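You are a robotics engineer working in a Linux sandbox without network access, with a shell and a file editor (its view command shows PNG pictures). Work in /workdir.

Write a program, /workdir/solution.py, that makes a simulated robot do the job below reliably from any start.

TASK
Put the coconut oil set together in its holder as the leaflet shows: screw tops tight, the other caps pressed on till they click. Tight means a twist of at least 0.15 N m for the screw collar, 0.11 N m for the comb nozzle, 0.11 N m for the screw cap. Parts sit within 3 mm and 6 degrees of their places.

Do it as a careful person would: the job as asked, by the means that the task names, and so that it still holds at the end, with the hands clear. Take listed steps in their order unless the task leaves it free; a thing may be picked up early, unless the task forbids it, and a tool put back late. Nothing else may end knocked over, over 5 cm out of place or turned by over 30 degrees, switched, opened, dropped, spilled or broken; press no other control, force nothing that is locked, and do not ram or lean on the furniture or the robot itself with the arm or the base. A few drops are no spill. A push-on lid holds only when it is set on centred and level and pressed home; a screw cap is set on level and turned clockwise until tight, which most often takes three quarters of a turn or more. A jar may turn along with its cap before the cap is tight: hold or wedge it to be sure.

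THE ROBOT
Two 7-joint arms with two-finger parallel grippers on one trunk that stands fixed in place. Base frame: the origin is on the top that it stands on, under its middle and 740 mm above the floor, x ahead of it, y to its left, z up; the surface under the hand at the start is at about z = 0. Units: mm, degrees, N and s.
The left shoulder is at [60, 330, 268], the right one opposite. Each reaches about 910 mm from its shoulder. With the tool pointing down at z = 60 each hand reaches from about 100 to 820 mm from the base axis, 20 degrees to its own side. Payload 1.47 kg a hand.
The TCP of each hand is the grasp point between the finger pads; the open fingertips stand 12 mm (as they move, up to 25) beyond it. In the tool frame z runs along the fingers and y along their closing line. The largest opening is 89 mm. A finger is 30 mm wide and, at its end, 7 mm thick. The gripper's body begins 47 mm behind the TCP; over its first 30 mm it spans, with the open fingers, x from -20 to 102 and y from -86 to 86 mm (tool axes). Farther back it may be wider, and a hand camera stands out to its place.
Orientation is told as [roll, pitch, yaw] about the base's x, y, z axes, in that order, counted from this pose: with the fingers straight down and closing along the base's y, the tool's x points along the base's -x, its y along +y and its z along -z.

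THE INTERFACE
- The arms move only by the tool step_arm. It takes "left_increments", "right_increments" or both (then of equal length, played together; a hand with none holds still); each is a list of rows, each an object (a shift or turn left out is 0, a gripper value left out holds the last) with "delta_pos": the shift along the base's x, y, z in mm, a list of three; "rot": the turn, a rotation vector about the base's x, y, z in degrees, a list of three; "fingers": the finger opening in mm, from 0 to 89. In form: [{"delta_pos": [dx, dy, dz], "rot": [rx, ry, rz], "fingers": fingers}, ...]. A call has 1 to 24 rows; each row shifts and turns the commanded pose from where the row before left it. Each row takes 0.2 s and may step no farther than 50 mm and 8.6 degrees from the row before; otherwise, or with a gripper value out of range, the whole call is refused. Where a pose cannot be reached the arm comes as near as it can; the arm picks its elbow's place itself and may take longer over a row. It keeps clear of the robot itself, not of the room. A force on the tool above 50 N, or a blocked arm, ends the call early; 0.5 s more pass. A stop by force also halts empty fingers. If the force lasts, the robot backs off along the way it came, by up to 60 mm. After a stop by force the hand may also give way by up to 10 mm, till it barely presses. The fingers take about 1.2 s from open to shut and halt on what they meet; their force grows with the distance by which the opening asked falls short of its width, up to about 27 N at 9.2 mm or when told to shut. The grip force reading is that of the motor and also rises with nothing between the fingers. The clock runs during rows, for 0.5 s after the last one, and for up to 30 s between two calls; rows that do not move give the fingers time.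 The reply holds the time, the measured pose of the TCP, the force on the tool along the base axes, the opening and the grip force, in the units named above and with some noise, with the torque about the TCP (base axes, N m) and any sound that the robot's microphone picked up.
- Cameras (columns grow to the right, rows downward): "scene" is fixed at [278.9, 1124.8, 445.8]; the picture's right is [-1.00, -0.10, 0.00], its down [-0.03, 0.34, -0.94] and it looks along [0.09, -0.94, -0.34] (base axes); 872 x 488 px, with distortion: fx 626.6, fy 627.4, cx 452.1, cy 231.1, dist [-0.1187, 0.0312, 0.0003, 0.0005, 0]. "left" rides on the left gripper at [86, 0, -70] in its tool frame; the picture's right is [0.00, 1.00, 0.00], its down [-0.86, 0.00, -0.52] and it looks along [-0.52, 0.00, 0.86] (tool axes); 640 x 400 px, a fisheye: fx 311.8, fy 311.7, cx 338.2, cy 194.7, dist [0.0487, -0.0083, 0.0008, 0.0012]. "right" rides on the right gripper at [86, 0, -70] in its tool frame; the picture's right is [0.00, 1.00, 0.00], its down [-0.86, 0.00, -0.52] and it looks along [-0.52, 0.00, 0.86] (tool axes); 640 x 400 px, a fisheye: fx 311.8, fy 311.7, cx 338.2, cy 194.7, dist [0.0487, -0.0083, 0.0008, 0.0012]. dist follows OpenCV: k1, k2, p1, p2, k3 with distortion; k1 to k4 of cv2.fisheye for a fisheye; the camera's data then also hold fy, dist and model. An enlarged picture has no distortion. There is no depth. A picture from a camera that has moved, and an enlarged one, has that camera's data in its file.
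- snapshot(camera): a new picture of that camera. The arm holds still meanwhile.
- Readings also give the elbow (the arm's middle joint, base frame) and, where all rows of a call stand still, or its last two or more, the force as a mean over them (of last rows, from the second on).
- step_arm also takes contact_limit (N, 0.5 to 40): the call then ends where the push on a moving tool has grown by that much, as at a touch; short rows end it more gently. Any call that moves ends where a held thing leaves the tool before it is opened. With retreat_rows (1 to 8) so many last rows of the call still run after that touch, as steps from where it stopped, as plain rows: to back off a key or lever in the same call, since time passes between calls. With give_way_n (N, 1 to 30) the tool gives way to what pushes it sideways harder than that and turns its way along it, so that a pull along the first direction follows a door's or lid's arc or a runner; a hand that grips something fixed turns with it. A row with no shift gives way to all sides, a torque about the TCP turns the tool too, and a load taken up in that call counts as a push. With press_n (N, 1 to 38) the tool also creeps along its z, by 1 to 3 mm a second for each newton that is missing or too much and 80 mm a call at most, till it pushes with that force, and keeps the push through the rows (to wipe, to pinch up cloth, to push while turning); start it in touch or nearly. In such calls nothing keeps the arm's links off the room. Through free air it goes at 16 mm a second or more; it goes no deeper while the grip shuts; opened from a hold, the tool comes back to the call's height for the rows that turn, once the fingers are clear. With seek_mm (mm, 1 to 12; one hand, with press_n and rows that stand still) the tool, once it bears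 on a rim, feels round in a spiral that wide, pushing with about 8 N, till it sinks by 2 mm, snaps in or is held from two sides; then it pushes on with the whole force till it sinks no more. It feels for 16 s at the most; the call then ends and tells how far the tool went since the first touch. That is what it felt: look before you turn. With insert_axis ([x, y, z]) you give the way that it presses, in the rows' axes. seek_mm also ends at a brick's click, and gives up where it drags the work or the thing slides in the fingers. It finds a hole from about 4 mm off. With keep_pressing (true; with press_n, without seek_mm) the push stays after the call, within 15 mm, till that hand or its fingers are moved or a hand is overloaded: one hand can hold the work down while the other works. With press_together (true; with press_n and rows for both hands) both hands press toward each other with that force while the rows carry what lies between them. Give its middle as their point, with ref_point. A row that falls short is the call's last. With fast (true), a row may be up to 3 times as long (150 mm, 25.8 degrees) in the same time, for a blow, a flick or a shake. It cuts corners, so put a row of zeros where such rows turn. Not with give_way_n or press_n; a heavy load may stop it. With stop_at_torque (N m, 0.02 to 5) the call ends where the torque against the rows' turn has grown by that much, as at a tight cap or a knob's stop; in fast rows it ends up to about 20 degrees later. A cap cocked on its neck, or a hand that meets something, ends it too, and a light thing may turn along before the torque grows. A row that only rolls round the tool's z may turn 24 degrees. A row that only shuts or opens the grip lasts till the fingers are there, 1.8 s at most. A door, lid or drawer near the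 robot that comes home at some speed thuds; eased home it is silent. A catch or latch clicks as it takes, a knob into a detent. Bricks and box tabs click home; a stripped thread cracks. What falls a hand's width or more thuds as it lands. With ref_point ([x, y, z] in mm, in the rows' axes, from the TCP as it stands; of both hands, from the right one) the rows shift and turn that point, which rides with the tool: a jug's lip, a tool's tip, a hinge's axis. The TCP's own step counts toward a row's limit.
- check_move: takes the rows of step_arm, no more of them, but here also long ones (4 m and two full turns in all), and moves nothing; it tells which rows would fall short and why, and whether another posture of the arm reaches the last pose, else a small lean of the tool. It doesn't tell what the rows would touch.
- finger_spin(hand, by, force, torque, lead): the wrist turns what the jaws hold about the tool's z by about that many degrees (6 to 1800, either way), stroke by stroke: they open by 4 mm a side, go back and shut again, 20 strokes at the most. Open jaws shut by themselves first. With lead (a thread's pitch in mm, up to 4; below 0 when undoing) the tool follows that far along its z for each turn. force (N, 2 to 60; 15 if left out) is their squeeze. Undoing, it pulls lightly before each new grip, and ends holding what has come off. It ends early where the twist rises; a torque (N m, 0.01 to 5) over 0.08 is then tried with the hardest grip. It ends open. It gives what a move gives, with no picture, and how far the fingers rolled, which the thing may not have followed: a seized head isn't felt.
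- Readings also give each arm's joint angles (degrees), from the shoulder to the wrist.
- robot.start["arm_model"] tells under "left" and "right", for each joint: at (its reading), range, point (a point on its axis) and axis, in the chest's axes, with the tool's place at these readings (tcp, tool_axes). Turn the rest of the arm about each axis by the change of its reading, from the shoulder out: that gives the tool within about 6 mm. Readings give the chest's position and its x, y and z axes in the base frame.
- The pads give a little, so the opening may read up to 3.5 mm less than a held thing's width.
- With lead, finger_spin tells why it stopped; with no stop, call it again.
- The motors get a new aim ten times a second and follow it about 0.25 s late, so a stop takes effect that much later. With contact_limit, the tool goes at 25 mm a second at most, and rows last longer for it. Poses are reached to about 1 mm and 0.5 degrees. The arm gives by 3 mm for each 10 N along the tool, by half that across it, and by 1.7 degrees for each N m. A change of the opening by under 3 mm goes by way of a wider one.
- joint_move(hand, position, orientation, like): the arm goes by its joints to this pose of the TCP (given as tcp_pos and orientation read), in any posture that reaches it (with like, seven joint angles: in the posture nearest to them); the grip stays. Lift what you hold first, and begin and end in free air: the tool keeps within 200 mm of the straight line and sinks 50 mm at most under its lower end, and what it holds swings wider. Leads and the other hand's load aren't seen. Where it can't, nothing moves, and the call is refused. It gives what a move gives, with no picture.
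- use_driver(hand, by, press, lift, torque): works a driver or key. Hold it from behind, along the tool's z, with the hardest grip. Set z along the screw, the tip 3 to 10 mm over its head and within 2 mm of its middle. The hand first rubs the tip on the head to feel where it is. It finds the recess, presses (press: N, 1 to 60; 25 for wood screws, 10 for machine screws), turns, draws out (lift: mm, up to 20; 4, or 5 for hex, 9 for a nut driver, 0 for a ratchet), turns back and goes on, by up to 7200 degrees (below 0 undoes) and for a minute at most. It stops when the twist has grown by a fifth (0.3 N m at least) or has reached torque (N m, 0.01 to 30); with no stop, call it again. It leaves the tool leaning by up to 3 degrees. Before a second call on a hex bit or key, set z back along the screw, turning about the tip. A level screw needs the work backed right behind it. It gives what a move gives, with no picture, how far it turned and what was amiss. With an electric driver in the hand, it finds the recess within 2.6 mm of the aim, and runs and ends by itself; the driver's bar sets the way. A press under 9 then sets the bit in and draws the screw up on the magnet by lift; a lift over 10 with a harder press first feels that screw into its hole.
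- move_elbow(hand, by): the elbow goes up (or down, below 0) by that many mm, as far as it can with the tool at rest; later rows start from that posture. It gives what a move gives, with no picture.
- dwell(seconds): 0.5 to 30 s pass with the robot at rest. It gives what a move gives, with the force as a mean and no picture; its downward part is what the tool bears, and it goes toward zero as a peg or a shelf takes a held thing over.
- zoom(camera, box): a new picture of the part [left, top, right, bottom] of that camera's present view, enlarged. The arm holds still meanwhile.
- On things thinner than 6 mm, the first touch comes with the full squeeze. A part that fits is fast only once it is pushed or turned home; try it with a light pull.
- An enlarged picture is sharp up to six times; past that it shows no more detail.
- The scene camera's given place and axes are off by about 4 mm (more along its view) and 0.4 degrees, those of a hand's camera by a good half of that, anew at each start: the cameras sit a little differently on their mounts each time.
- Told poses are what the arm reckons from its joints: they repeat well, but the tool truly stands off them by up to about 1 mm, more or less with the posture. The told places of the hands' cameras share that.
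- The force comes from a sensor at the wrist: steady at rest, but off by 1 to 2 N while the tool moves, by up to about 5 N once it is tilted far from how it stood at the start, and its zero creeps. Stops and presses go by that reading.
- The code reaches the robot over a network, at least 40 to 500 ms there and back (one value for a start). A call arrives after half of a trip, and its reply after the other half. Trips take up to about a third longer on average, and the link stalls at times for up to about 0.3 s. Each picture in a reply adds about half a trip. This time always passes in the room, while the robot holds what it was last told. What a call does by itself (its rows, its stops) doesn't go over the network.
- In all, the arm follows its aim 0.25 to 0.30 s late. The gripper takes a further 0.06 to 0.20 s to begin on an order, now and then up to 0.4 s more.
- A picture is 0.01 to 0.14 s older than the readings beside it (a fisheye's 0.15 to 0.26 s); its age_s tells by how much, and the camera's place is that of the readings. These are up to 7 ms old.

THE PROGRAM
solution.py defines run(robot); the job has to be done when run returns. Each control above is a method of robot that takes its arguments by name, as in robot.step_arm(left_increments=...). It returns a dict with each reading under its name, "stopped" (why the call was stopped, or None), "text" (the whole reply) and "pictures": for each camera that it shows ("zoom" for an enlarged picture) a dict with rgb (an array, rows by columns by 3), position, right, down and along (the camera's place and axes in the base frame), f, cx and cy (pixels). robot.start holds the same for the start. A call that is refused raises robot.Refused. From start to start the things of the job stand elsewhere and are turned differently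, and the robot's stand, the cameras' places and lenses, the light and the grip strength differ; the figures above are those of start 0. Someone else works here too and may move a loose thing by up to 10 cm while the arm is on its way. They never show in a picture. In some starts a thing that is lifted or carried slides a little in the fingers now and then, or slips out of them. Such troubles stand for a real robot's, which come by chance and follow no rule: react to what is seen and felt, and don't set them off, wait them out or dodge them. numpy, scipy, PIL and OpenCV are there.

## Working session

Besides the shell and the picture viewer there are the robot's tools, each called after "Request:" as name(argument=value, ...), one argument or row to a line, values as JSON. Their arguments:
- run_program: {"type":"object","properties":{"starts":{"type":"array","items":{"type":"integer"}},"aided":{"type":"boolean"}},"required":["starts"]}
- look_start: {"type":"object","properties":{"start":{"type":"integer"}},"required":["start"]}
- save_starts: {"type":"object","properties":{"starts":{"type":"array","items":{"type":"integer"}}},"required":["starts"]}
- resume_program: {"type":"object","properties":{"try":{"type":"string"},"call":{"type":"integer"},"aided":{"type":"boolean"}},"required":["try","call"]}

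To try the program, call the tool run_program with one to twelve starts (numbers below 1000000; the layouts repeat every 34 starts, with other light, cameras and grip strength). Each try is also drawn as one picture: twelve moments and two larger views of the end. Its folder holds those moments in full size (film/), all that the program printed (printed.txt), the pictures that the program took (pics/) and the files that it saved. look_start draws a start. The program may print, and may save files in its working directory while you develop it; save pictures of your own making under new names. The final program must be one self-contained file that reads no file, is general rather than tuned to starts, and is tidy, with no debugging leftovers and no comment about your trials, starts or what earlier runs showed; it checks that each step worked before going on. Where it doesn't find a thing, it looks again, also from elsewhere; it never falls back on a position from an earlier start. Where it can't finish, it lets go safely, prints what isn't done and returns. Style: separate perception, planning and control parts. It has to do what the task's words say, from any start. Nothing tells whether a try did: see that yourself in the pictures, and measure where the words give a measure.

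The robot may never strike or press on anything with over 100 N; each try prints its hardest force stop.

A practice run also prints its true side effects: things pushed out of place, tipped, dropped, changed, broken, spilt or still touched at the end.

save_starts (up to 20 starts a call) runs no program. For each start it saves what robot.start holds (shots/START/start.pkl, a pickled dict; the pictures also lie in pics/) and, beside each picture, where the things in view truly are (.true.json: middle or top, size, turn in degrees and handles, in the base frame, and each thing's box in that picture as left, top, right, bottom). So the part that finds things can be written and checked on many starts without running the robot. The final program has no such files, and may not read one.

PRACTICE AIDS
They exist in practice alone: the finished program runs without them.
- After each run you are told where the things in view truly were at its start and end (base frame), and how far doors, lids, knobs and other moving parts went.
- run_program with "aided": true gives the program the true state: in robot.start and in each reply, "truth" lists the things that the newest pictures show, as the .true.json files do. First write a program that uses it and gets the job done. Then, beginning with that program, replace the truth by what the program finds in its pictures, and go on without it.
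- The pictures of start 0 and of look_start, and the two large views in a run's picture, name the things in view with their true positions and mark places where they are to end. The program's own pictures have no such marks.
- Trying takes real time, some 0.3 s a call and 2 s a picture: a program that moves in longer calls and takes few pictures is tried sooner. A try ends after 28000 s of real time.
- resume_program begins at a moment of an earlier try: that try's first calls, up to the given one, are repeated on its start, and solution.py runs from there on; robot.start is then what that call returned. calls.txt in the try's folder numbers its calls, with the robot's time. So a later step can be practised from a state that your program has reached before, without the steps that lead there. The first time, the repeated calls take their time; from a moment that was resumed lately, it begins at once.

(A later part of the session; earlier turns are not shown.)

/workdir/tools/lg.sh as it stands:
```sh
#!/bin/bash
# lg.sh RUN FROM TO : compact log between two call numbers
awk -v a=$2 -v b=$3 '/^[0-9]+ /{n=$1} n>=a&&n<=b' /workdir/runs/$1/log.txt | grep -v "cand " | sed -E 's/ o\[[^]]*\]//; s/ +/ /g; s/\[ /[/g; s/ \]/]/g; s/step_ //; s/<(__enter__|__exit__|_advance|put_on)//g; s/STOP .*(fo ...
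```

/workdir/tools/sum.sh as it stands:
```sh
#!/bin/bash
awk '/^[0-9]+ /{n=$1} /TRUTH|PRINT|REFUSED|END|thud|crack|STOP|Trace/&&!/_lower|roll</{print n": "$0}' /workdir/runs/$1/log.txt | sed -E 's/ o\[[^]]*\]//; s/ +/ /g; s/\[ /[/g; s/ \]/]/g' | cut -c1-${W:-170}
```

```bash
cd /workdir && for r in runs/02[4-9]* runs/03*; do [ -f $r/log.txt ] && grep -E "_push_in" $r/log.txt | sed -E 's/ o\[[^]]*\]//; s/ +/ /g; s/\[ /[/g' | awk -v r=$(basename $r) '{m=$0; sub(/.*miss\[/,"",m); sub(/\].*/,"",m); split(m,a," "); if (a[3]>2.4 || $5 ~ /^_push_in/) print r,$1,$5,"miss",m}'; done | cut -c1-120 | head -70; grep -c "_lower<_push_in" runs/02[4-9]*/log.txt runs/03*/log.txt | awk -F: '{s+=$2} END{print s}'
```

```text
029_start16 73 _lower<_push_in<_insert miss 0.6 0.4 21.4
029_start16 112 _lower<_push_in<_insert miss 0.7 -0. 22. 
029_start16 113 _lower<_push_in<_insert miss 0.7 0.2 22.8
029_start16 114 _push_in<_insert<_bring_home miss -0.4 -0.6 0.5
029_start17 57 _lower<_push_in<_insert miss 0.7 -0.2 22.5
029_start17 75 _lower<_push_in<_insert miss 0.3 -0.1 22.2
029_start17 76 _lower<_push_in<_insert miss 0.2 -0.2 22. 
029_start17 77 _push_in<_insert<_bring_home miss -0.5 0.1 0. 
029_start19 81 _lower<_push_in<_insert miss 0.1 0.4 21.2
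029_start21 46 _lower<_push_in<_insert miss 0.2 0.6 23. 
029_start27 96 _lower<_push_in<_insert miss 0.3 0.1 21.7
030_start24 56 _lower<_push_in<_insert miss 0.5 0.2 24.2
030_start24 57 _lower<_push_in<_insert miss -0.7 0.1 24.4
030_start24 58 _push_in<_insert<_bring_home miss 1.2 2.2 24.3
030_start24 63 _lower<_push_in<_insert miss 0.2 -0.4 24.5
030_start24 64 _lower<_push_in<_insert miss 0.3 -0.5 24.4
030_start24 65 _push_in<_insert<_bring_home miss 4.1 -2.1 24.4
030_start24 71 _lower<_push_in<_insert miss -0.5 -0.2 24.2
030_start24 72 _lower<_push_in<_insert miss 0. 0.1 24.3
030_start24 73 _push_in<_insert<_bring_home miss 3.3 -1.5 24.6
030_start24 79 _lower<_push_in<_insert miss 0.1 0. 24.3
030_start24 80 _lower<_push_in<_insert miss 0.1 0. 24.3
030_start24 81 _push_in<_insert<_bring_home miss 3.2 -1.8 24.4
030_start24 87 _lower<_push_in<_insert miss 0.2 -0.1 24.3
030_start24 88 _lower<_push_in<_insert miss -0.4 -0.6 24.4
030_start24 89 _push_in<_insert<_bring_home miss 3. -1.8 24.4
030_start24 95 _lower<_push_in<_insert miss -0.1 -0.2 24.2
030_start24 96 _lower<_push_in<_insert miss -0.1 0.1 24.4
030_start24 97 _push_in<_insert<_bring_home miss 2.4 2.4 24.4
030_start24 103 _lower<_push_in<_insert miss -0.1 0.1 24.4
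030_start24 104 _lower<_push_in<_insert miss -0.1 0.1 24.4
030_start24 105 _push_in<_insert<_bring_home miss 3.4 -2.1 24.2
030_start24 111 _lower<_push_in<_insert miss 0.2 -0.2 24.3
030_start24 112 _lower<_push_in<_insert miss 0.1 0.4 24.1
030_start24 113 _push_in<_insert<_bring_home miss 3.6 -1. 24.3
030_start24 118 _lower<_push_in<_insert miss -3.7 -1.6 24.5
030_start24 119 _lower<_push_in<_insert miss 0.3 -0.2 24.4
030_start24 120 _push_in<_insert<_bring_home miss 3.1 -2.1 24.2
030_start26 59 _lower<_push_in<_insert miss 0. 0.1 22.5
030_start28 41 _lower<_push_in<_insert miss 0.5 0.1 22.5
030_start29 46 _lower<_push_in<_insert miss -0.1 0. 21.9
030_start29 47 _lower<_push_in<_insert miss -0.1 -0. 21.4
030_start29 48 _push_in<_insert<_bring_home miss -0.5 -0. 0. 
030_start29 95 _lower<_push_in<_insert miss 0.2 0.3 22. 
030_start31 62 _lower<_push_in<_insert miss 0.4 -0.4 3.1
030_start31 63 _lower<_push_in<_insert miss 0.1 0.1 3.1
030_start31 64 _push_in<_insert<_bring_home miss 0.6 0. 3.3
030_start32 146 _lower<_push_in<_insert miss 0.8 -0.2 22.2
033_start24 93 _lower<_push_in<_insert miss -0. -0.2 21.9
033_start24 94 _lower<_push_in<_insert miss -0.2 -0.1 21.9
033_start24 95 _push_in<_insert<_bring_home miss -0.3 -1.5 -0.2
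033_start26 59 _lower<_push_in<_insert miss 0.5 0. 22.6
033_start28 41 _lower<_push_in<_insert miss 0. 0.2 22.4
033_start28 42 _lower<_push_in<_insert miss -0.1 0.2 22.2
033_start28 43 _push_in<_insert<_bring_home miss -0.4 -0.4 0.4
033_start31 43 _lower<_push_in<_insert miss -0.4 -0.1 22. 
033_start31 44 _lower<_push_in<_insert miss -0.3 -0.2 21.5
033_start31 45 _push_in<_insert<_bring_home miss -1.4 0.8 0.4
034_start13 832 _lower<_push_in<_insert miss -0.1 -0.1 21. 
034_start2 76 _lower<_push_in<_insert miss -0.2 0.5 22.2
034_start2 94 _lower<_push_in<_insert miss 0.6 0.3 22.1
034_start24 90 _lower<_push_in<_insert miss 0.3 -0.2 22.2
034_start24 91 _lower<_push_in<_insert miss 0.4 -0.1 22.1
034_start24 92 _push_in<_insert<_bring_home miss -0.4 -0.4 0.5
036_start35 104 _lower<_push_in<_insert miss -0.2 0. 21.8
036_start43 81 _lower<_push_in<_insert miss -0.1 -0.3 21.6
036_start44 63 _lower<_push_in<_insert miss 0.1 0.1 22.1
036_start45 50 _lower<_push_in<_insert miss -0.1 0.1 21.8
036_start45 51 _lower<_push_in<_insert miss 0.2 -0.4 21.9
036_start45 52 _push_in<_insert<_bring_home miss -4.1 -2.3 0.4
166
```

```bash
cd /workdir && grep -h "TRUTH moved" runs/02[4-9]*/log.txt runs/03*/log.txt | awk '{print $3}' | sort | uniq -c; grep "TRUTH moved holder" runs/02[4-9]*/log.txt runs/03*/log.txt | cut -c1-160 | head; echo; grep -h "fit .* track<_take_aim" runs/02[4-9]*/log.txt runs/03*/log.txt | sed -E 's/\[ +/[/g; s/ +/ /g' | awk '{split($5,a,"/"); n=$2; if(n=="blue"&&$3=="with"){n="bluer"; split($7,a,"/")} c[n]++; if(a[1]<0.45) l[n]=l[n]" "a[1]} END{for(k in c) print k,c[k],l[k]}'
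```

```text
      1 blue
     12 brown
     10 button
     17 cap
     10 collar
     11 hood
      3 leaflet
     11 nozzle
     13 pump
     78 roller
     12 tip
      2 white

bluer 21 
brown 96  0.20
white 47 
pump 60  0.41 0.37 0.42 0.42 0.41 0.42 0.28 0.44 0.42 0.41 0.39 0.39 0.43 0.41 0.30 0.10 0.42 0.43 0.39
roller 11  0.29 0.37
holder 175  0.32 0.32 0.31 0.32 0.32 0.32 0.31 0.32
nozzle 61 
collar 47 
blue 63 
```

```bash
cd /workdir && W=170 tools/sum.sh 036_start44 | grep -v "REFUSED\|thud" | uniq -f1 -c | head -20;  W=200 tools/sum.sh 036_start41 | grep -v "REFUSED\|thud" | uniq -f1 -c | head -30
```

```text
      1 190: PRINT screw cap: no arm can get at it
      1 385: PRINT The set is put together.
      1 385: END calls 385 pics 67 cpu 36 real 658 MB 271
      1 93: 93 149s step_ r line<_hovering<__enter__ p[300.6 312.4 166.3] F[0.1 -0.3 -0.4] Mz 0.01 w 28.0 STOP stopped in row 2 (right hand): the force on the tool changed by as much as was asked; the command
      1 94: PRINT blue bottle: the right arm was stopped on its way
      1 108: 108 182s step_ r line<_hovering<__enter__ p[300.2 313.1 166.2] F[0.2 0. -0.8] Mz 0.01 w 28.0 STOP stopped in row 2 (right hand): the force on the tool changed by as much as was asked; the command
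      1 109: PRINT blue bottle: the right arm was stopped on its way
      1 230: PRINT screw collar: the right hand fell short of its aim
      2 379: PRINT pump button: its place is not where it was
      1 452: PRINT The set is put together.
      1 452: END calls 452 pics 76 cpu 47 real 755 MB 295
```

```bash
cd /workdir && grep "fit pump track<_take_aim" runs/02[4-9]*/log.txt runs/03*/log.txt | sed -E 's/\[ +/[/g; s/ +/ /g; s/runs\///; s/\/log.txt: fit pump track<_take_aim<fit//; s/ r\[[^]]*\]//' | awk '{split($3,a,"/"); if (a[1]<0.5) print}' | cut -c1-110; W=170 tools/lg.sh 036_start41 88 125 | grep -v "fit .*_standing\|_fallen"
```

```text
024_start0 sup 0.47/82 d[-0.7 0.5 0. ] true[-0.7 0.4 -0.3]
024_start2 sup 0.41/82 d[-0.6 -0.8 0. ] true[-1.3 0.2 -0.3]
024_start3 sup 0.46/100 d[-0.9 -1.1 0. ] true[-0.7 0.1 -0.3]
024_start5 sup 0.37/109 d[-0.3 -0.9 0. ] true[-0.1 0.3 -0.3]
024_start6 sup 0.42/107 d[-1.3 -0.8 0. ] true[-0.3 0. -0.3]
027_start11 sup 0.42/95 d[-2.2 -1. 0. ] true[1. -0.2 -0.3]
027_start11 sup 0.41/99 d[-2. 0.1 0. ] true[0.5 0.7 -0.3]
027_start11 sup 0.45/103 d[-2.1 0.9 0. ] true[0.5 0.2 -0.3]
027_start11 sup 0.42/106 d[-2.4 -0.5 0. ] true[0.5 0. -0.3]
027_start13 sup 0.28/99 d[-0. -0. 0.] true[0.2 0.9 -0.3]
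027_start13 sup 0.44/84 d[-0.4 -0.1 0. ] true[-0.1 0.2 -0.3]
027_start15 sup 0.49/85 d[0.7 0.1 0. ] true[-0.2 0.9 -0.3]
027_start22 sup 0.47/83 d[-0.1 0.2 0. ] true[0.3 0.1 -0.3]
027_start9 sup 0.42/97 d[-0.9 -0.3 0. ] true[0.1 -0. -0.3]
027_start9 sup 0.41/84 d[0.9 -0.1 0. ] true[-0.8 0.2 -0.3]
029_start11 sup 0.46/83 d[-0.8 -0.4 0. ] true[-1.2 -0.2 -0.3]
029_start17 sup 0.45/80 d[-0.3 0.3 0. ] true[-0.1 0.4 -0.3]
029_start19 sup 0.39/84 d[-1. 0.2 0. ] true[-0.1 -0.3 -0.3]
029_start20 sup 0.39/82 d[-1. -0.6 0. ] true[-0.1 0.2 -0.3]
029_start21 sup 0.46/84 d[-0.1 -0.1 0. ] true[-1. -0.2 -0.3]
033_start28 sup 0.43/79 d[-0.7 -0.4 0. ] true[-0.1 0.5 -0.3]
033_start29 sup 0.47/79 d[0.9 -1.1 0. ] true[-0.4 0. -0.3]
033_start31 sup 0.48/76 d[-0.4 0.2 0. ] true[-0.3 -0.5 -0.3]
033_start32 sup 0.41/77 d[-0.2 0.6 0. ] true[-0.3 0.3 -0.3]
034_start24 sup 0.46/80 d[0.3 -0.5 0. ] true[-0.5 -0.3 -0.3]
036_start41 sup 0.30/79 d[-0. -0.2 0. ] true[-0.2 -0.2 -0.3]
036_start41 sup 0.10/74 d[-3.6 3.9 0. ] true[-85.6 144.7 -0.3]
036_start41 sup 0.42/82 d[0.8 0.3 0. ] true[-0.1 -0.2 -0.3]
036_start43 sup 0.43/77 d[-0.1 0.1 0. ] true[-0.8 0.2 -0.3]
036_start44 sup 0.39/77 d[-0.7 -0.9 0. ] true[-0.4 -1. -0.3]
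88 139s r line<_grip<take p[305.8 -95.9 60.8] F[0.2 0.1 0.] Mz 0.02 w 42.0
89 141s r fingers<_grip<take p[305.7 -95.9 60.9] F[0.1 0. 0.2] Mz 0.02 w 28.0
90 142s r _hovering<take p[305.2 -95.7 183.6] F[0.1 -0.1 -0.4] Mz 0.00 w 28.0
91 144s joint l _hop<joints<_reach p[463.2 401.6 377.6] F[0.3 0.3 0.4] Mz 0.00 w 39.9 dq 0
92 147s joint r _hop<joints<_reach p[317.1 294.7 182.8] F[-0.1 -0.1 -0.7] Mz 0.00 w 28.0 dq 2
93 149s r line<_hovering p[300.6 312.4 166.3] F[0.1 -0.3 -0.4] Mz 0.01 w 28.0 STOP force on the tool changed
94 151s r _hovering<fit p[357.2 255.8 242.6] F[0.1 0.1 -0.6] Mz 0.01 w 28.0
PRINT blue bottle: the right arm was stopped on its way
95 154s joint r _hop<joints<_reach p[339.1 -129.7 182.7] F[0.1 -0.3 -0.5] Mz 0.02 w 28.0 dq 1
96 158s r line<_hovering p[339.1 -130. 96.3] F[0.1 0. -0.5] Mz 0.01 w 28.0
97 162s r _lower<set_down<_unload p[339.5 -130.1 61.1] F[0.1 -0.1 0.] Mz 0.01 w 28.0 STOP force on the tool changed
98 162s r bear<_release<set_down p[339.5 -130.1 61.1] F[0.1 -0.1 0.] Mz 0.01 w 28.0
99 164s r fingers<_release<set_down p[339.5 -130.1 61.1] F[0.1 -0. -0.] Mz 0.01 w 39.9
100 165s r _hovering<set_down p[338.7 -130. 182.7] F[0.2 -0.1 0.2] Mz 0.01 w 39.9
101 167s r fingers<take p[338.7 -130. 182.3] F[0.1 0. 0.] Mz 0.03 w 41.6
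102 170s r line<_hovering p[339.4 -129.8 115.2] F[0.3 -0.1 0.] Mz 0.02 w 41.6
103 0s zoom r look<_look_at<_aim_at pic36
 fit blue track<_aim_at<_grip sup 0.81/266 d[-0.2 0.1 0.] r[0. 0. -0.2] true[-0.2 0.1 -0.1] -0.3
104 174s r line<_grip<take p[339.5 -129.9 60.8] F[0.2 0. -0.1] Mz 0.01 w 41.6
105 175s r fingers<_grip<take p[339.6 -130. 60.7] F[0.2 -0. -0.1] Mz 0.02 w 28.0
106 177s r _hovering<take p[339.2 -130.1 182.6] F[0.3 0.4 -1.] Mz 0.01 w 28.0
107 180s joint r _hop<joints<_reach p[316.8 295.4 182.1] F[0.1 -0.1 -0.9] Mz 0.01 w 28.0 dq 1
108 182s r line<_hovering p[300.2 313.1 166.2] F[0.2 0. -0.8] Mz 0.01 w 28.0 STOP force on the tool changed
109 184s r _hovering<fit p[356.9 256.6 242.4] F[0.1 -0.1 -0.7] Mz 0.02 w 28.0
PRINT blue bottle: the right arm was stopped on its way
110 187s joint r _hop<joints<_reach p[339.3 -129.7 182.4] F[0.3 -0.1 -0.8] Mz 0.02 w 28.0 dq 1
111 191s r line<_hovering p[339.4 -129.7 95.5] F[0.3 -0.1 -0.7] Mz 0.01 w 28.0
112 195s r _lower<set_down<_unload p[339.4 -129.7 60.8] F[0.4 0.1 0.1] Mz 0.01 w 28.0 STOP force on the tool changed
113 196s r bear<_release<set_down p[339.4 -129.8 60.8] F[0.5 0. 0.2] Mz 0.01 w 28.0
114 197s r fingers<_release<set_down p[339.4 -129.8 60.8] F[0.3 -0. -0.1] Mz 0.01 w 39.9
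115 199s r _hovering<set_down p[339. -130.1 183.1] F[0. -0.1 -0.3] Mz 0.00 w 39.9
116 200s l fingers<take p[463.5 401.4 377.6] F[0.6 0.1 0.5] Mz 0.00 w 42.0
117 202s joint r _hop<joints<_reach p[414.8 -125.2 377.9] F[0.3 -0.2 0.1] Mz 0.03 w 39.9 dq 2
118 206s joint l _hop<joints<_reach p[309.8 -29.1 256.5] F[0.5 -0.1 1.] Mz 0.00 w 42.0 dq 3
119 207s joint l _hop<joints<_reach p[325.4 -137.9 185.4] F[0.5 -0.2 0.5] Mz 0.04 w 42.0 dq 4
120 211s l line<_hovering p[325.3 -137.7 116.4] F[0.7 0. 0.8] Mz 0.03 w 42.0
121 0s zoom l look<_look_at<_aim_at pic37
 fit blue track<_aim_at<_grip sup 0.70/267 d[-0.1 0.4 0.] r[0. 0. -0.] true[0.2 -0.2 -0.1] 0.4
122 214s l line<_grip<take p[338.2 -131.1 63.6] F[0.9 -0.1 0.8] Mz 0.03 w 42.0
123 216s l fingers<_grip<take p[338.2 -131.2 63.7] F[0.7 0. 0.9] Mz 0.03 w 28.0
124 217s l _hovering<take p[325.9 -137.9 184.8] F[0.6 -0.1 -0.2] Mz 0.04 w 28.0
125 218s joint r _hop<joints<_reach p[414.6 -125.1 377.8] F[0.3 -0.1 -0.1] Mz 0.01 w 39.9 dq 2
```

```bash
cd /workdir && grep -E "^(9[1-4]|107|108) " runs/036_start41/log.txt | cut -c1-330; cat src/54_plans*
```

```text
91 144s joint l _hop<joints<_reach p[463.2 401.6 377.6] o[   0.     0.1 -170.1] F[0.3 0.3 0.4] Mz 0.00 w 39.9 dq 0
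92 147s joint r _hop<joints<_reach p[317.1 294.7 182.8] o[  0.1  -0.1 -46.9] F[-0.1 -0.1 -0.7] Mz 0.00 w 28.0 dq 2
93 149s step_ r line<_hovering<__enter__ p[300.6 312.4 166.3] o[  0.3  -0.1 -47. ] F[ 0.1 -0.3 -0.4] Mz 0.01 w 28.0 STOP stopped in row 2 (right hand): the force on the tool changed by as much as was asked; the commanded pose now lies on the row's line, as far along as t
94 151s step_ r _hovering<__enter__<fit p[357.2 255.8 242.6] o[  0.4  -0.1 -47. ] F[ 0.1  0.1 -0.6] Mz 0.01 w 28.0
107 180s joint r _hop<joints<_reach p[316.8 295.4 182.1] o[ -0.1   0.1 133.4] F[ 0.1 -0.1 -0.9] Mz 0.01 w 28.0 dq 1
108 182s step_ r line<_hovering<__enter__ p[300.2 313.1 166.2] o[ -0.5   0.2 133.4] F[ 0.2  0.  -0.8] Mz 0.01 w 28.0 STOP stopped in row 2 (right hand): the force on the tool changed by as much as was asked; the commanded pose now lies on the row's line, as far along as t


SWINGS = (0, -30, 30, -60, 60)
SPARE_OPENING = 14.0
ROLL_LIMIT = 152.0
TRAVEL_HEIGHT = 122.0
SLIDE_ROOM = 22.0
HOVER = {"roller": 22.0, "nozzle": 20.0}
LEANS = (0, -15, 15, -30, 30, 45, -45, 60, 70)
RAISING_LEANS = (55, 62, 48, -42, -32)
RAISED_BY = {"pump": 72.0, "nozzle": 60.0}
GOOD_SCORE = 3.0


class Move(NamedTuple):
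    """A way to a tool pose: from a height at which the arm may travel to a hover, and on in a straight line."""

    hand: str
    high: Pose
    hover: Pose
    goal: Pose
    opening: float
    postures: np.ndarray
    score: float


class Leg(NamedTuple):
    """How a part is picked up, and where it is then set down on the table unless it goes to its seat."""

    name: str
    pick: Move
    spot: np.ndarray | None
    score: float


def other_hand(hand):
    return HANDS[1 - HANDS.index(hand)]


def regrip_opening(name):
    return 50.0 if name == "nozzle" else PARTS[name].width + 10


def fitting_leans(name):
    return LEANS[:1] if PARTS[name].how == "screw" else LEANS[:5]


def ways_to_pick(pose):
    """The leans, each with how shy the grasp is, for moving a part elsewhere; the plainest come first."""
    if is_upright(pose):
        return [(lean, shy) for shy in (0, 1) for lean in LEANS]
    flat = [(lean, shy) for shy in (0, 1, -1) for lean in LEANS[:5]]
    return [(lean, 0) for lean in RAISING_LEANS] + flat * is_lying(pose)


def grips(name, opening):
    return -4.0 < opening - PARTS[name].width < 2.0


def bearing(pose):
    """How a part is turned on the table."""
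    return heading(pose.R[:, 2]) if is_lying(pose) else pose.yaw


def clear_of_comb(comb, most):
    """How far back, at `most`, the fingers should turn so as not to shut on a comb that is `comb` degrees askew."""
    angles = np.arange(0, most + 1, 3.0)
    askew = np.abs(wrap(angles - comb, 180))
    return angles[np.argmax(np.where(askew < 26, angles - 2 * askew, -100))]


def reaching(name, point, facing, lean):
    """The tool pose that has the fingertips round a point of a part, with their lower corner at its height."""
    tool, side = Pose.tool((0, 0, 0), facing, lean), -np.sign(lean) or 1.0
    corner = point + side * level(facing) * FINGER_HALF_WIDTH * max(0.0, 1 - abs(lean) / 45)
    return tool.shifted(corner - tool @ (side * FINGER_HALF_WIDTH, 0, fingertip(PARTS[name].width)))


def under(name, pose, along):
    """How deep the fingertips go at a point of a lying part's axis."""
    x, y, z = pose @ (0, 0, along)
    return np.array([x, y, max(lowest(name, pose) + 1.2, z - 14)])


def grasp(name, pose, facing, lean, shy=0):
    """The tool pose that grips a part.

    A `shy` grasp takes less of a standing part, and takes a lying one nearer to its top (1) or its foot (-1).
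    """
    part, height = PARTS[name], SHAPES[name].height
    if not is_lying(pose):
        back = (-np.sign(lean) or 1.0) * level(facing) * 9 * (1 - abs(lean) / 90)
        point = pose @ (0, 0, part.reach if is_upright(pose) else min(height - 3, 40))
        return reaching(name, point + shy * (back + UP * np.clip(part.waist - part.reach - 8, 0, 5)), facing, lean)
    along = part.waist + shy * (height / 4.5 if name in POCKETS else 6)
    if abs(lean) > 30:
        cos, sin = level(abs(lean))[:2]
        farthest = along + (part.width / 2 - 1) * cos / sin
        along = RAISED_BY.get(name, np.clip(2 * FINGER_HALF_WIDTH * cos + 1, along, farthest))
    return reaching(name, under(name, pose, along), facing, lean)


def pinches(name, pose, lean, opening):
    """Grasps of a fallen part from all sides and off its middle too, each with what speaks for it."""
    skin, depth = pose @ SHAPES[name].skin, under(name, pose, SHAPES[name].middle[2])[2]
    for askew in range(0, 360, 15):
        facing = bearing(pose) + askew
        x, y, _ = (skin @ turn(UP * facing)).T
        for off in np.linspace(-1, 1, 7):
            middle = np.interp(off, (-1, 1), (x.min() - 5, x.max() + 5))
            caught = y[np.abs(x - middle) < FINGER_HALF_WIDTH + 3]
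            if np.ptp(caught) + 7 < opening:
                point = turn(UP * facing) @ (middle, (caught.min() + caught.max()) / 2, depth)
                yield reaching(name, point, facing, lean), -0.15 * abs(wrap(askew, 90)) - 4 * abs(off)


def centred(name, grip):
    """A part's pose in the tool frame once the fingers have pushed it to their middle and turned it square."""
    if name in POCKETS:
        side = max((sign * grip.R[:, k] for k in (0, 1) for sign in (-1, 1)), key=lambda axis: axis[1])
        grip = grip.turned(np.degrees(np.cross(side, (0, 1, 0))), grip @ (0, 0, PARTS[name].waist))
    return grip.shifted([0, -(grip @ (0, 0, PARTS[name].waist))[1], 0])


def facings(name, pose, lean):
    """The headings that the camera may have in a grasp; a lying part is gripped so that it can be raised."""
    if is_lying(pose):
        return bearing(pose) + np.array([180 * (lean > 0)] if lean else [0, 180])
    if name == "nozzle":
        return pose.yaw + np.add.outer([0, 180], [0, -13, 13, -26, 26]).ravel()
    return pose.yaw + np.arange(0, 360, 90 if name in POCKETS else 15)


def load_balls(name, grip):
    """Balls (x, y, z, radius) that fill a held part, in the tool frame."""
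    corners = SHAPES[name].corners
    radius = np.hypot(corners[:, 0], corners[:, 1]).max()
    heights = np.linspace(radius / 2, SHAPES[name].height - radius / 2, 5)
    return np.c_[grip @ np.outer(heights, UP), np.full(5, radius)]


def lowest_finger_point(tool, opening):
    return (tool @ [(x, 0, fingertip(opening)) for x in (-FINGER_HALF_WIDTH, FINGER_HALF_WIDTH)])[:, 2].min()


def between(a, b):
    return Pose((a.p + b.p) / 2, a.R)


def best_of(options):
    return max(filter(None, options), key=lambda option: option.score, default=None)


def first_good(options):
    """The first option that is good enough, or else the best."""
    poor = []
    for option in filter(None, options):
        if option.score > GOOD_SCORE:
            return option
        poor.append(option)
    return best_of(poor)


class Planner:
    """Chooses hands, grasps and postures. The hand that is not at work waits in one of its resting postures."""

    def __init__(self, world, chains):
        self.world, self.chains = world, chains
        self.stand = stand_solids([chain.shoulder for chain in chains.values()])
        self.rests = {hand: self._rests(hand) for hand in HANDS}
        self.failures = []

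    def body(self, hand, opening, skip=(), load=None, others=(), travelling=False):
        """The arm among its obstacles; without `others`, only the other arm's column and shoulder count."""
        shoulder = self.chains[other_hand(hand)].shoulder
        others = [Capsule(shoulder * [1, 1, 0], shoulder, 52, COLUMN_GAP),
                  *(others or [Capsule(shoulder, shoulder + 60 * UP, 52, SELF_GAP)])]
        solids = self.world.solids(skip) + self.stand + others + [self.world.blanket()] * travelling
        return Body(self.chains[hand], solids, opening, load)

    def _rests(self, hand):
        """Postures with the hand high up round its own shoulder, each with the arm's solids."""
        chain, rests = self.chains[hand], []
        body = Body(chain, self.world.table.walls() + self.stand + [Wall(-UP, -290.0)], FULL_OPENING)
        for azimuth in range(30, -150, -20):
            a = chain.sense * azimuth
            found = body.follow([[Pose.tool(chain.shoulder + reach * level(a) + UP * rise, a)]
                                 for reach, rise in ((230, 170), (410, 110))])
            found = [q[0] for _, gap, _, q in found if gap > 25]
            if rests and not found:
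                break
            rests += found
        return [(q, chain.solids(q, FULL_OPENING)) for q in rests]

    def room(self, hand, postures, solids):
        """How far these postures of an arm stay from the solids."""
        return Body(self.chains[hand], [], FULL_OPENING).gap_to(np.atleast_2d(postures), solids).min()

    def rests_for(self, hand, postures, now, way=None):
        """The other arm's resting postures that leave room for these postures, and best for the way there too."""
        way = postures if way is None else way
        rated = [(0.1 * np.abs(q - now)[:4].sum() - min(self.room(hand, way, solids), 60), q)
                 for q, solids in self.rests[other_hand(hand)] if self.room(hand, postures, solids) > 0]
        return [q for _, q in sorted(rated, key=lambda entry: entry[0])]

    def _distrust(self, hand, goal):
        """How much it speaks against a move that one like it has failed before."""
        return sum(4.0 + 9.0 * (np.linalg.norm(turn_vector(goal.R @ failed.goal.R.T)) < 25) for failed in self.failures
                   if failed.hand == hand and np.linalg.norm((goal.p - failed.goal.p)[:2]) < 25)

    def _best(self, hand, body, hovers, goals, rise, bonus=0.0):
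        """The best of the ways to these goals; `rise` is how far over its goal a way has to begin."""
        options = body.follow([[hover, between(hover, goal), goal] for hover, goal in zip(hovers, goals)], SWINGS)
        distrust = np.array([self._distrust(hand, goal) for goal in goals])
        bonus = bonus - distrust
        options = sorted((option for option in options if distrust[option[2]] < 25),
                         key=lambda option: -option[0] - bonus[option[2]])
        asides = [np.zeros(3)] + [80 * level(a) for a in range(0, 360, 45)]
        moves = []
        for score, _, i, postures in options[:10]:
            if moves and best_of(moves).score > score + bonus[i] - 3:
                break
            hover, goal = hovers[i], goals[i]
            highs = [hover.shifted(aside + UP * max(goal.p[2] + rise - hover.p[2], 0)) for aside in asides]
            ups = body.follow([[between(hover, high), high] for high in highs], start=postures[0])
            if ups:
                up_score, _, k, up = max(ups, key=lambda option: min(option[0], score) - 8 * (option[2] > 0))
                postures = np.vstack([up[::-1], postures])
                room = max(self.room(hand, postures, solids) for _, solids in self.rests[other_hand(hand)])
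                if room > 4:
                    score = min(score, up_score + 5, room - 15) + bonus[i]
                    moves.append(Move(hand, highs[k], hover, goal, body.opening, postures, score))
        return best_of(moves)

    def _taking(self, hand, name, pose, opening):
        return self.body(hand, opening, [name] + self.world.in_line_with(pose.p))

    def _take(self, hand, name, pose, goals, opening, bonus):
        """The best way to one of these grasps of a part, or None."""
        depth = (pose @ SHAPES[name].corners)[:, 2].max() + 20 - lowest_finger_point(goals[0], opening)
        if name == "pump" and is_upright(pose):
            hovers = [goal.shifted(UP * 66) for goal in goals]
        else:
            hovers = [goal.shifted(-goal.R[:, 2] * depth) for goal in goals]
        body = self._taking(hand, name, pose, opening)
        return self._best(hand, body, hovers, goals, TRAVEL_HEIGHT - lowest(name, pose), bonus)

    def pick(self, hand, name, pose, lean=0.0, shy=0):
        """The best way to take hold of a part, or None."""
        headings = facings(name, pose, lean)
        askew = np.abs(wrap(headings - pose.yaw, 180)) if name == "nozzle" and is_upright(pose) else 0
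        return self._take(hand, name, pose, [grasp(name, pose, facing, lean, shy) for facing in headings],
                          PARTS[name].width + SPARE_OPENING, -0.1 * askew - 2 * abs(shy))

    def can_follow(self, name, move):
        """Whether a hand that is at the hover of a pick can go on with this changed one."""
        body = self._taking(move.hand, name, self.world.places[name], move.opening)
        return bool(body.follow([[move.hover, between(move.hover, move.goal), move.goal]], start=move.postures[2]))

    def put(self, hand, name, grip, places, clear, skip=(), bonus=0.0):
        """The best way to bring a held part down into one of these poses from above the height `clear`, or None."""
        goals = [place @ grip.inverse() for place in places]
        low = lowest(name, places[0])
        body = self.body(hand, PARTS[name].width + SPARE_OPENING, [name, *skip])
        hovers = [goal.shifted(UP * (clear - low)) for goal in goals]
        return self._best(hand, body, hovers, goals, max(TRAVEL_HEIGHT, clear + SLIDE_ROOM) - low, bonus)

    def fit(self, hand, name, grip):
        """The best way to bring a held part down to its seat, or None."""
        seat = self.world.seat(name)
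        stack = [other for other in self.world.in_line_with(seat.p) if other != name]
        clear = self.world.top(stack + ["holder"]) + HOVER.get(name, 14.0)
        places = [Pose.upright(seat.p, seat.yaw + yaw) for yaw in range(0, 360, 90 if name in POCKETS else 15)]
        if PARTS[name].how != "screw":
            return self.put(hand, name, grip, places, clear, stack)
        moves = [self.put(hand, name, grip, places[k:k + 6], clear, stack) for k in range(0, len(places), 6)]
        return best_of(self._wound_back(move, name) for move in moves if move)

    def set_down(self, hand, name, grip, spot):
        """The best way to stand a held part on the table, or else to leave it there so that a new grip can raise it."""
        tilt = 0 if grip.R[2, 2] < -0.3 else resting_tilts(name)[0] if grip.R[2, 2] < 0.8 else 180
        attitude = turn([0, tilt, 0]) @ turn(UP * -heading(grip.R[2]))
        places = [Pose(spot, turn(UP * yaw) @ attitude) for yaw in range(0, 360, 30)]
        fingers = lowest_finger_point(places[0] @ grip.inverse(), PARTS[name].width)
        lift = max(-lowest(name, places[0]), 1.0 - fingers)
        places = [place.shifted(UP * lift) for place in places]
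        bonus = np.array([-20.0 * (is_lying(place) and not self.pick(hand, name, place, RAISING_LEANS[0]))
                          for place in places])
        return self.put(hand, name, grip, places, lowest(name, places[0]) + 35, bonus=bonus)

    def regrip(self, name):
        """The best way to take hold of a part that is on its seat, or None."""
        pose = self.world.places[name]
        return first_good(best_of(self.pick(hand, name, pose, lean) for hand in HANDS) for lean in fitting_leans(name))

    def leg(self, name):
        """The next leg of a part's way to its seat, or None."""
        pose = self.world.places[name]
        fits = functools.cache(lambda hand, lean: self.fit(hand, name, grasp(name, Pose(), 0, lean).inverse()))
        picks = functools.cache(lambda hand, lean, shy: self.pick(hand, name, pose, lean, shy))

        def direct(hand, lean):
            pick = is_upright(pose) and fits(hand, lean) and picks(hand, lean, 0)
            return Leg(name, pick, None, min(fits(hand, lean).score, pick.score)) if pick else None

        def options():
            for lean in fitting_leans(name):
                yield best_of(direct(hand, lean) for hand in HANDS)
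                fit = best_of(fits(hand, lean) for hand in HANDS)
                plain = fit and direct(fit.hand, lean)
                if fit and name != "pump" and not (plain and plain.score == fit.score):
                    relay = first_good(self._relay(name, best_of(picks(hand, *way) for hand in HANDS), fit.hand, lean)
                                       for way in ways_to_pick(pose))
                    yield relay and relay._replace(score=min(relay.score, fit.score) - 0.5)

        if name == "pump" and is_lying(pose):
            return (first_good(self._raised(name, picks(hand, lean, 0)) for lean in RAISING_LEANS for hand in HANDS)
                    or self._aside(name, [way for way in ways_to_pick(pose) if abs(way[0]) < 20 and way[1] < 1]))
        return first_good(options())

    def next_leg(self, name):
        """What to pick up next so as to get a part nearer to its seat, or None."""
        return self.leg(name) or self.clearing(name, 50) or self.snatch(name) or self.clearing(name, 120)

    def snatch(self, name):
        """A leg that gets a fallen part out into the open by whatever of it the fingers can reach, or None."""
        pose = self.world.places[name]

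        def options():
            for lean, spare in itertools.product(LEANS[:5], (1, 2, 3.3)):
                opening = PARTS[name].width + spare * SPARE_OPENING
                grasps = list(pinches(name, pose, lean, opening))
                if grasps:
                    goals, bonus = zip(*grasps)
                    yield best_of(self._take(hand, name, pose, goals, opening, np.array(bonus) + 8) for hand in HANDS)

        return None if is_upright(pose) else self._into_the_open(name, first_good(options()))

    def clearing(self, name, within):
        """A leg that takes a loose neighbour, `within` so many mm of a part, out of its way, or None."""
        places = self.world.places
        apart = {other: np.linalg.norm(pose.p - places[name] @ SHAPES[name].middle) for other, pose in places.items()
                 if other in PARTS and other not in (name, "pump") and not self.world.is_over_its_seat(other)}
        legs = (self._aside(other, ways_to_pick(places[other]))
                for other in sorted(apart, key=apart.get) if apart[other] < within)
        return next(filter(None, legs), None)

    def _aside(self, name, ways):
        """A leg to any free spot."""
        pose = self.world.places[name]
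        picks = (best_of(self.pick(hand, name, pose, *way) for hand in HANDS) for way in ways)
        return self._into_the_open(name, first_good(picks))

    def _into_the_open(self, name, pick):
        return pick and Leg(name, pick, self.free_spots(pick.goal.p, pick.hand)[0], pick.score)

    def _raised(self, name, pick):
        """A leg straight to the seat, for a lying part that cannot stand on the table."""
        fit = pick and self.fit(pick.hand, name, pick.goal.inverse() @ self.world.places[name])
        return fit and Leg(name, pick, None, min(pick.score, fit.score))

    def _relay(self, name, pick, next_hand, next_lean):
        """A leg to a free spot from which the hand that can fit the part can pick it up."""
        pose = self.world.places[name]
        for spot in self.free_spots(pose.p, pick.hand, next_hand)[:6] if pick else ():
            put = self.set_down(pick.hand, name, pick.goal.inverse() @ pose, spot)
            again = put and self.pick(next_hand, name, Pose(spot), next_lean)
            if again and min(put.score, again.score) > GOOD_SCORE:
                return Leg(name, pick, spot, pick.score)
        return None

    def free_spots(self, near, *hands):
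        """Clear places on the table that suit these hands, the best first."""
        cells = self.world.table.cells[::12, ::12].reshape(-1, 3)
        solids = self.world.solids() + self.stand
        room = np.min([solid.distance(cells + UP * z) for solid in solids for z in (10, 90)], 0)
        room = np.minimum(room, self.world.table.margin(cells) - 40)
        offsets = [(cells - self.chains[hand].shoulder)[:, :2] for hand in hands]
        strain = sum(np.abs(np.linalg.norm(v, axis=1) - 420) + 10 * np.maximum(np.abs(heading(v)) - INWARD_LIMIT, 0)
                     for v in offsets)
        cost = strain / len(hands) + 0.1 * np.linalg.norm(cells - near, axis=1) - 2 * np.minimum(room, 130)
        return [cells[i] for i in np.argsort(cost) if room[i] > 50]

    def roll_range(self, hand, name, q, others=()):
        """How far the wrist can turn clockwise, and how far back, with the fingers open for a new grip."""
        chain = self.chains[hand]
        body = self.body(hand, regrip_opening(name), self.world.in_line_with(chain.pose(q).p) + [name], others=others)
        sign = -np.sign(chain.forward(q)[3][0, 6, 2])
        ranges = []
        for direction in (sign, -sign):
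            rolls = np.arange(0, ROLL_LIMIT - direction * q[6], 6.0)
            free = body.gap(q + np.outer(direction * rolls, np.eye(7)[6])) > 4 if len(rolls) else []
            ranges.append(6.0 * max(np.cumprod(free).sum() - 1, 0))
        return ranges

    def _wound_back(self, move, name):
        """The same move with the wrist turned back as far as it can, to leave room for screwing."""
        ahead, back = np.min([self.roll_range(move.hand, name, q) for q in move.postures[[0, 2, -1]]], 0)
        spare = max(back - 12, 0)
        high, hover, goal = (pose.turned(UP * spare, pose.p) for pose in (move.high, move.hover, move.goal))
        roll = np.eye(7)[6] * np.sign(self.chains[move.hand].forward(move.postures[0])[3][0, 6, 2])
        strokes = move.postures[-1] - np.outer(np.linspace(-back, ahead, 7), roll)
        postures, score = np.vstack([move.postures + spare * roll, strokes]), 0.1 * min(ahead + back - 200, 40)
        return Move(move.hand, high, hover, goal, move.opening, postures, move.score + score)
```

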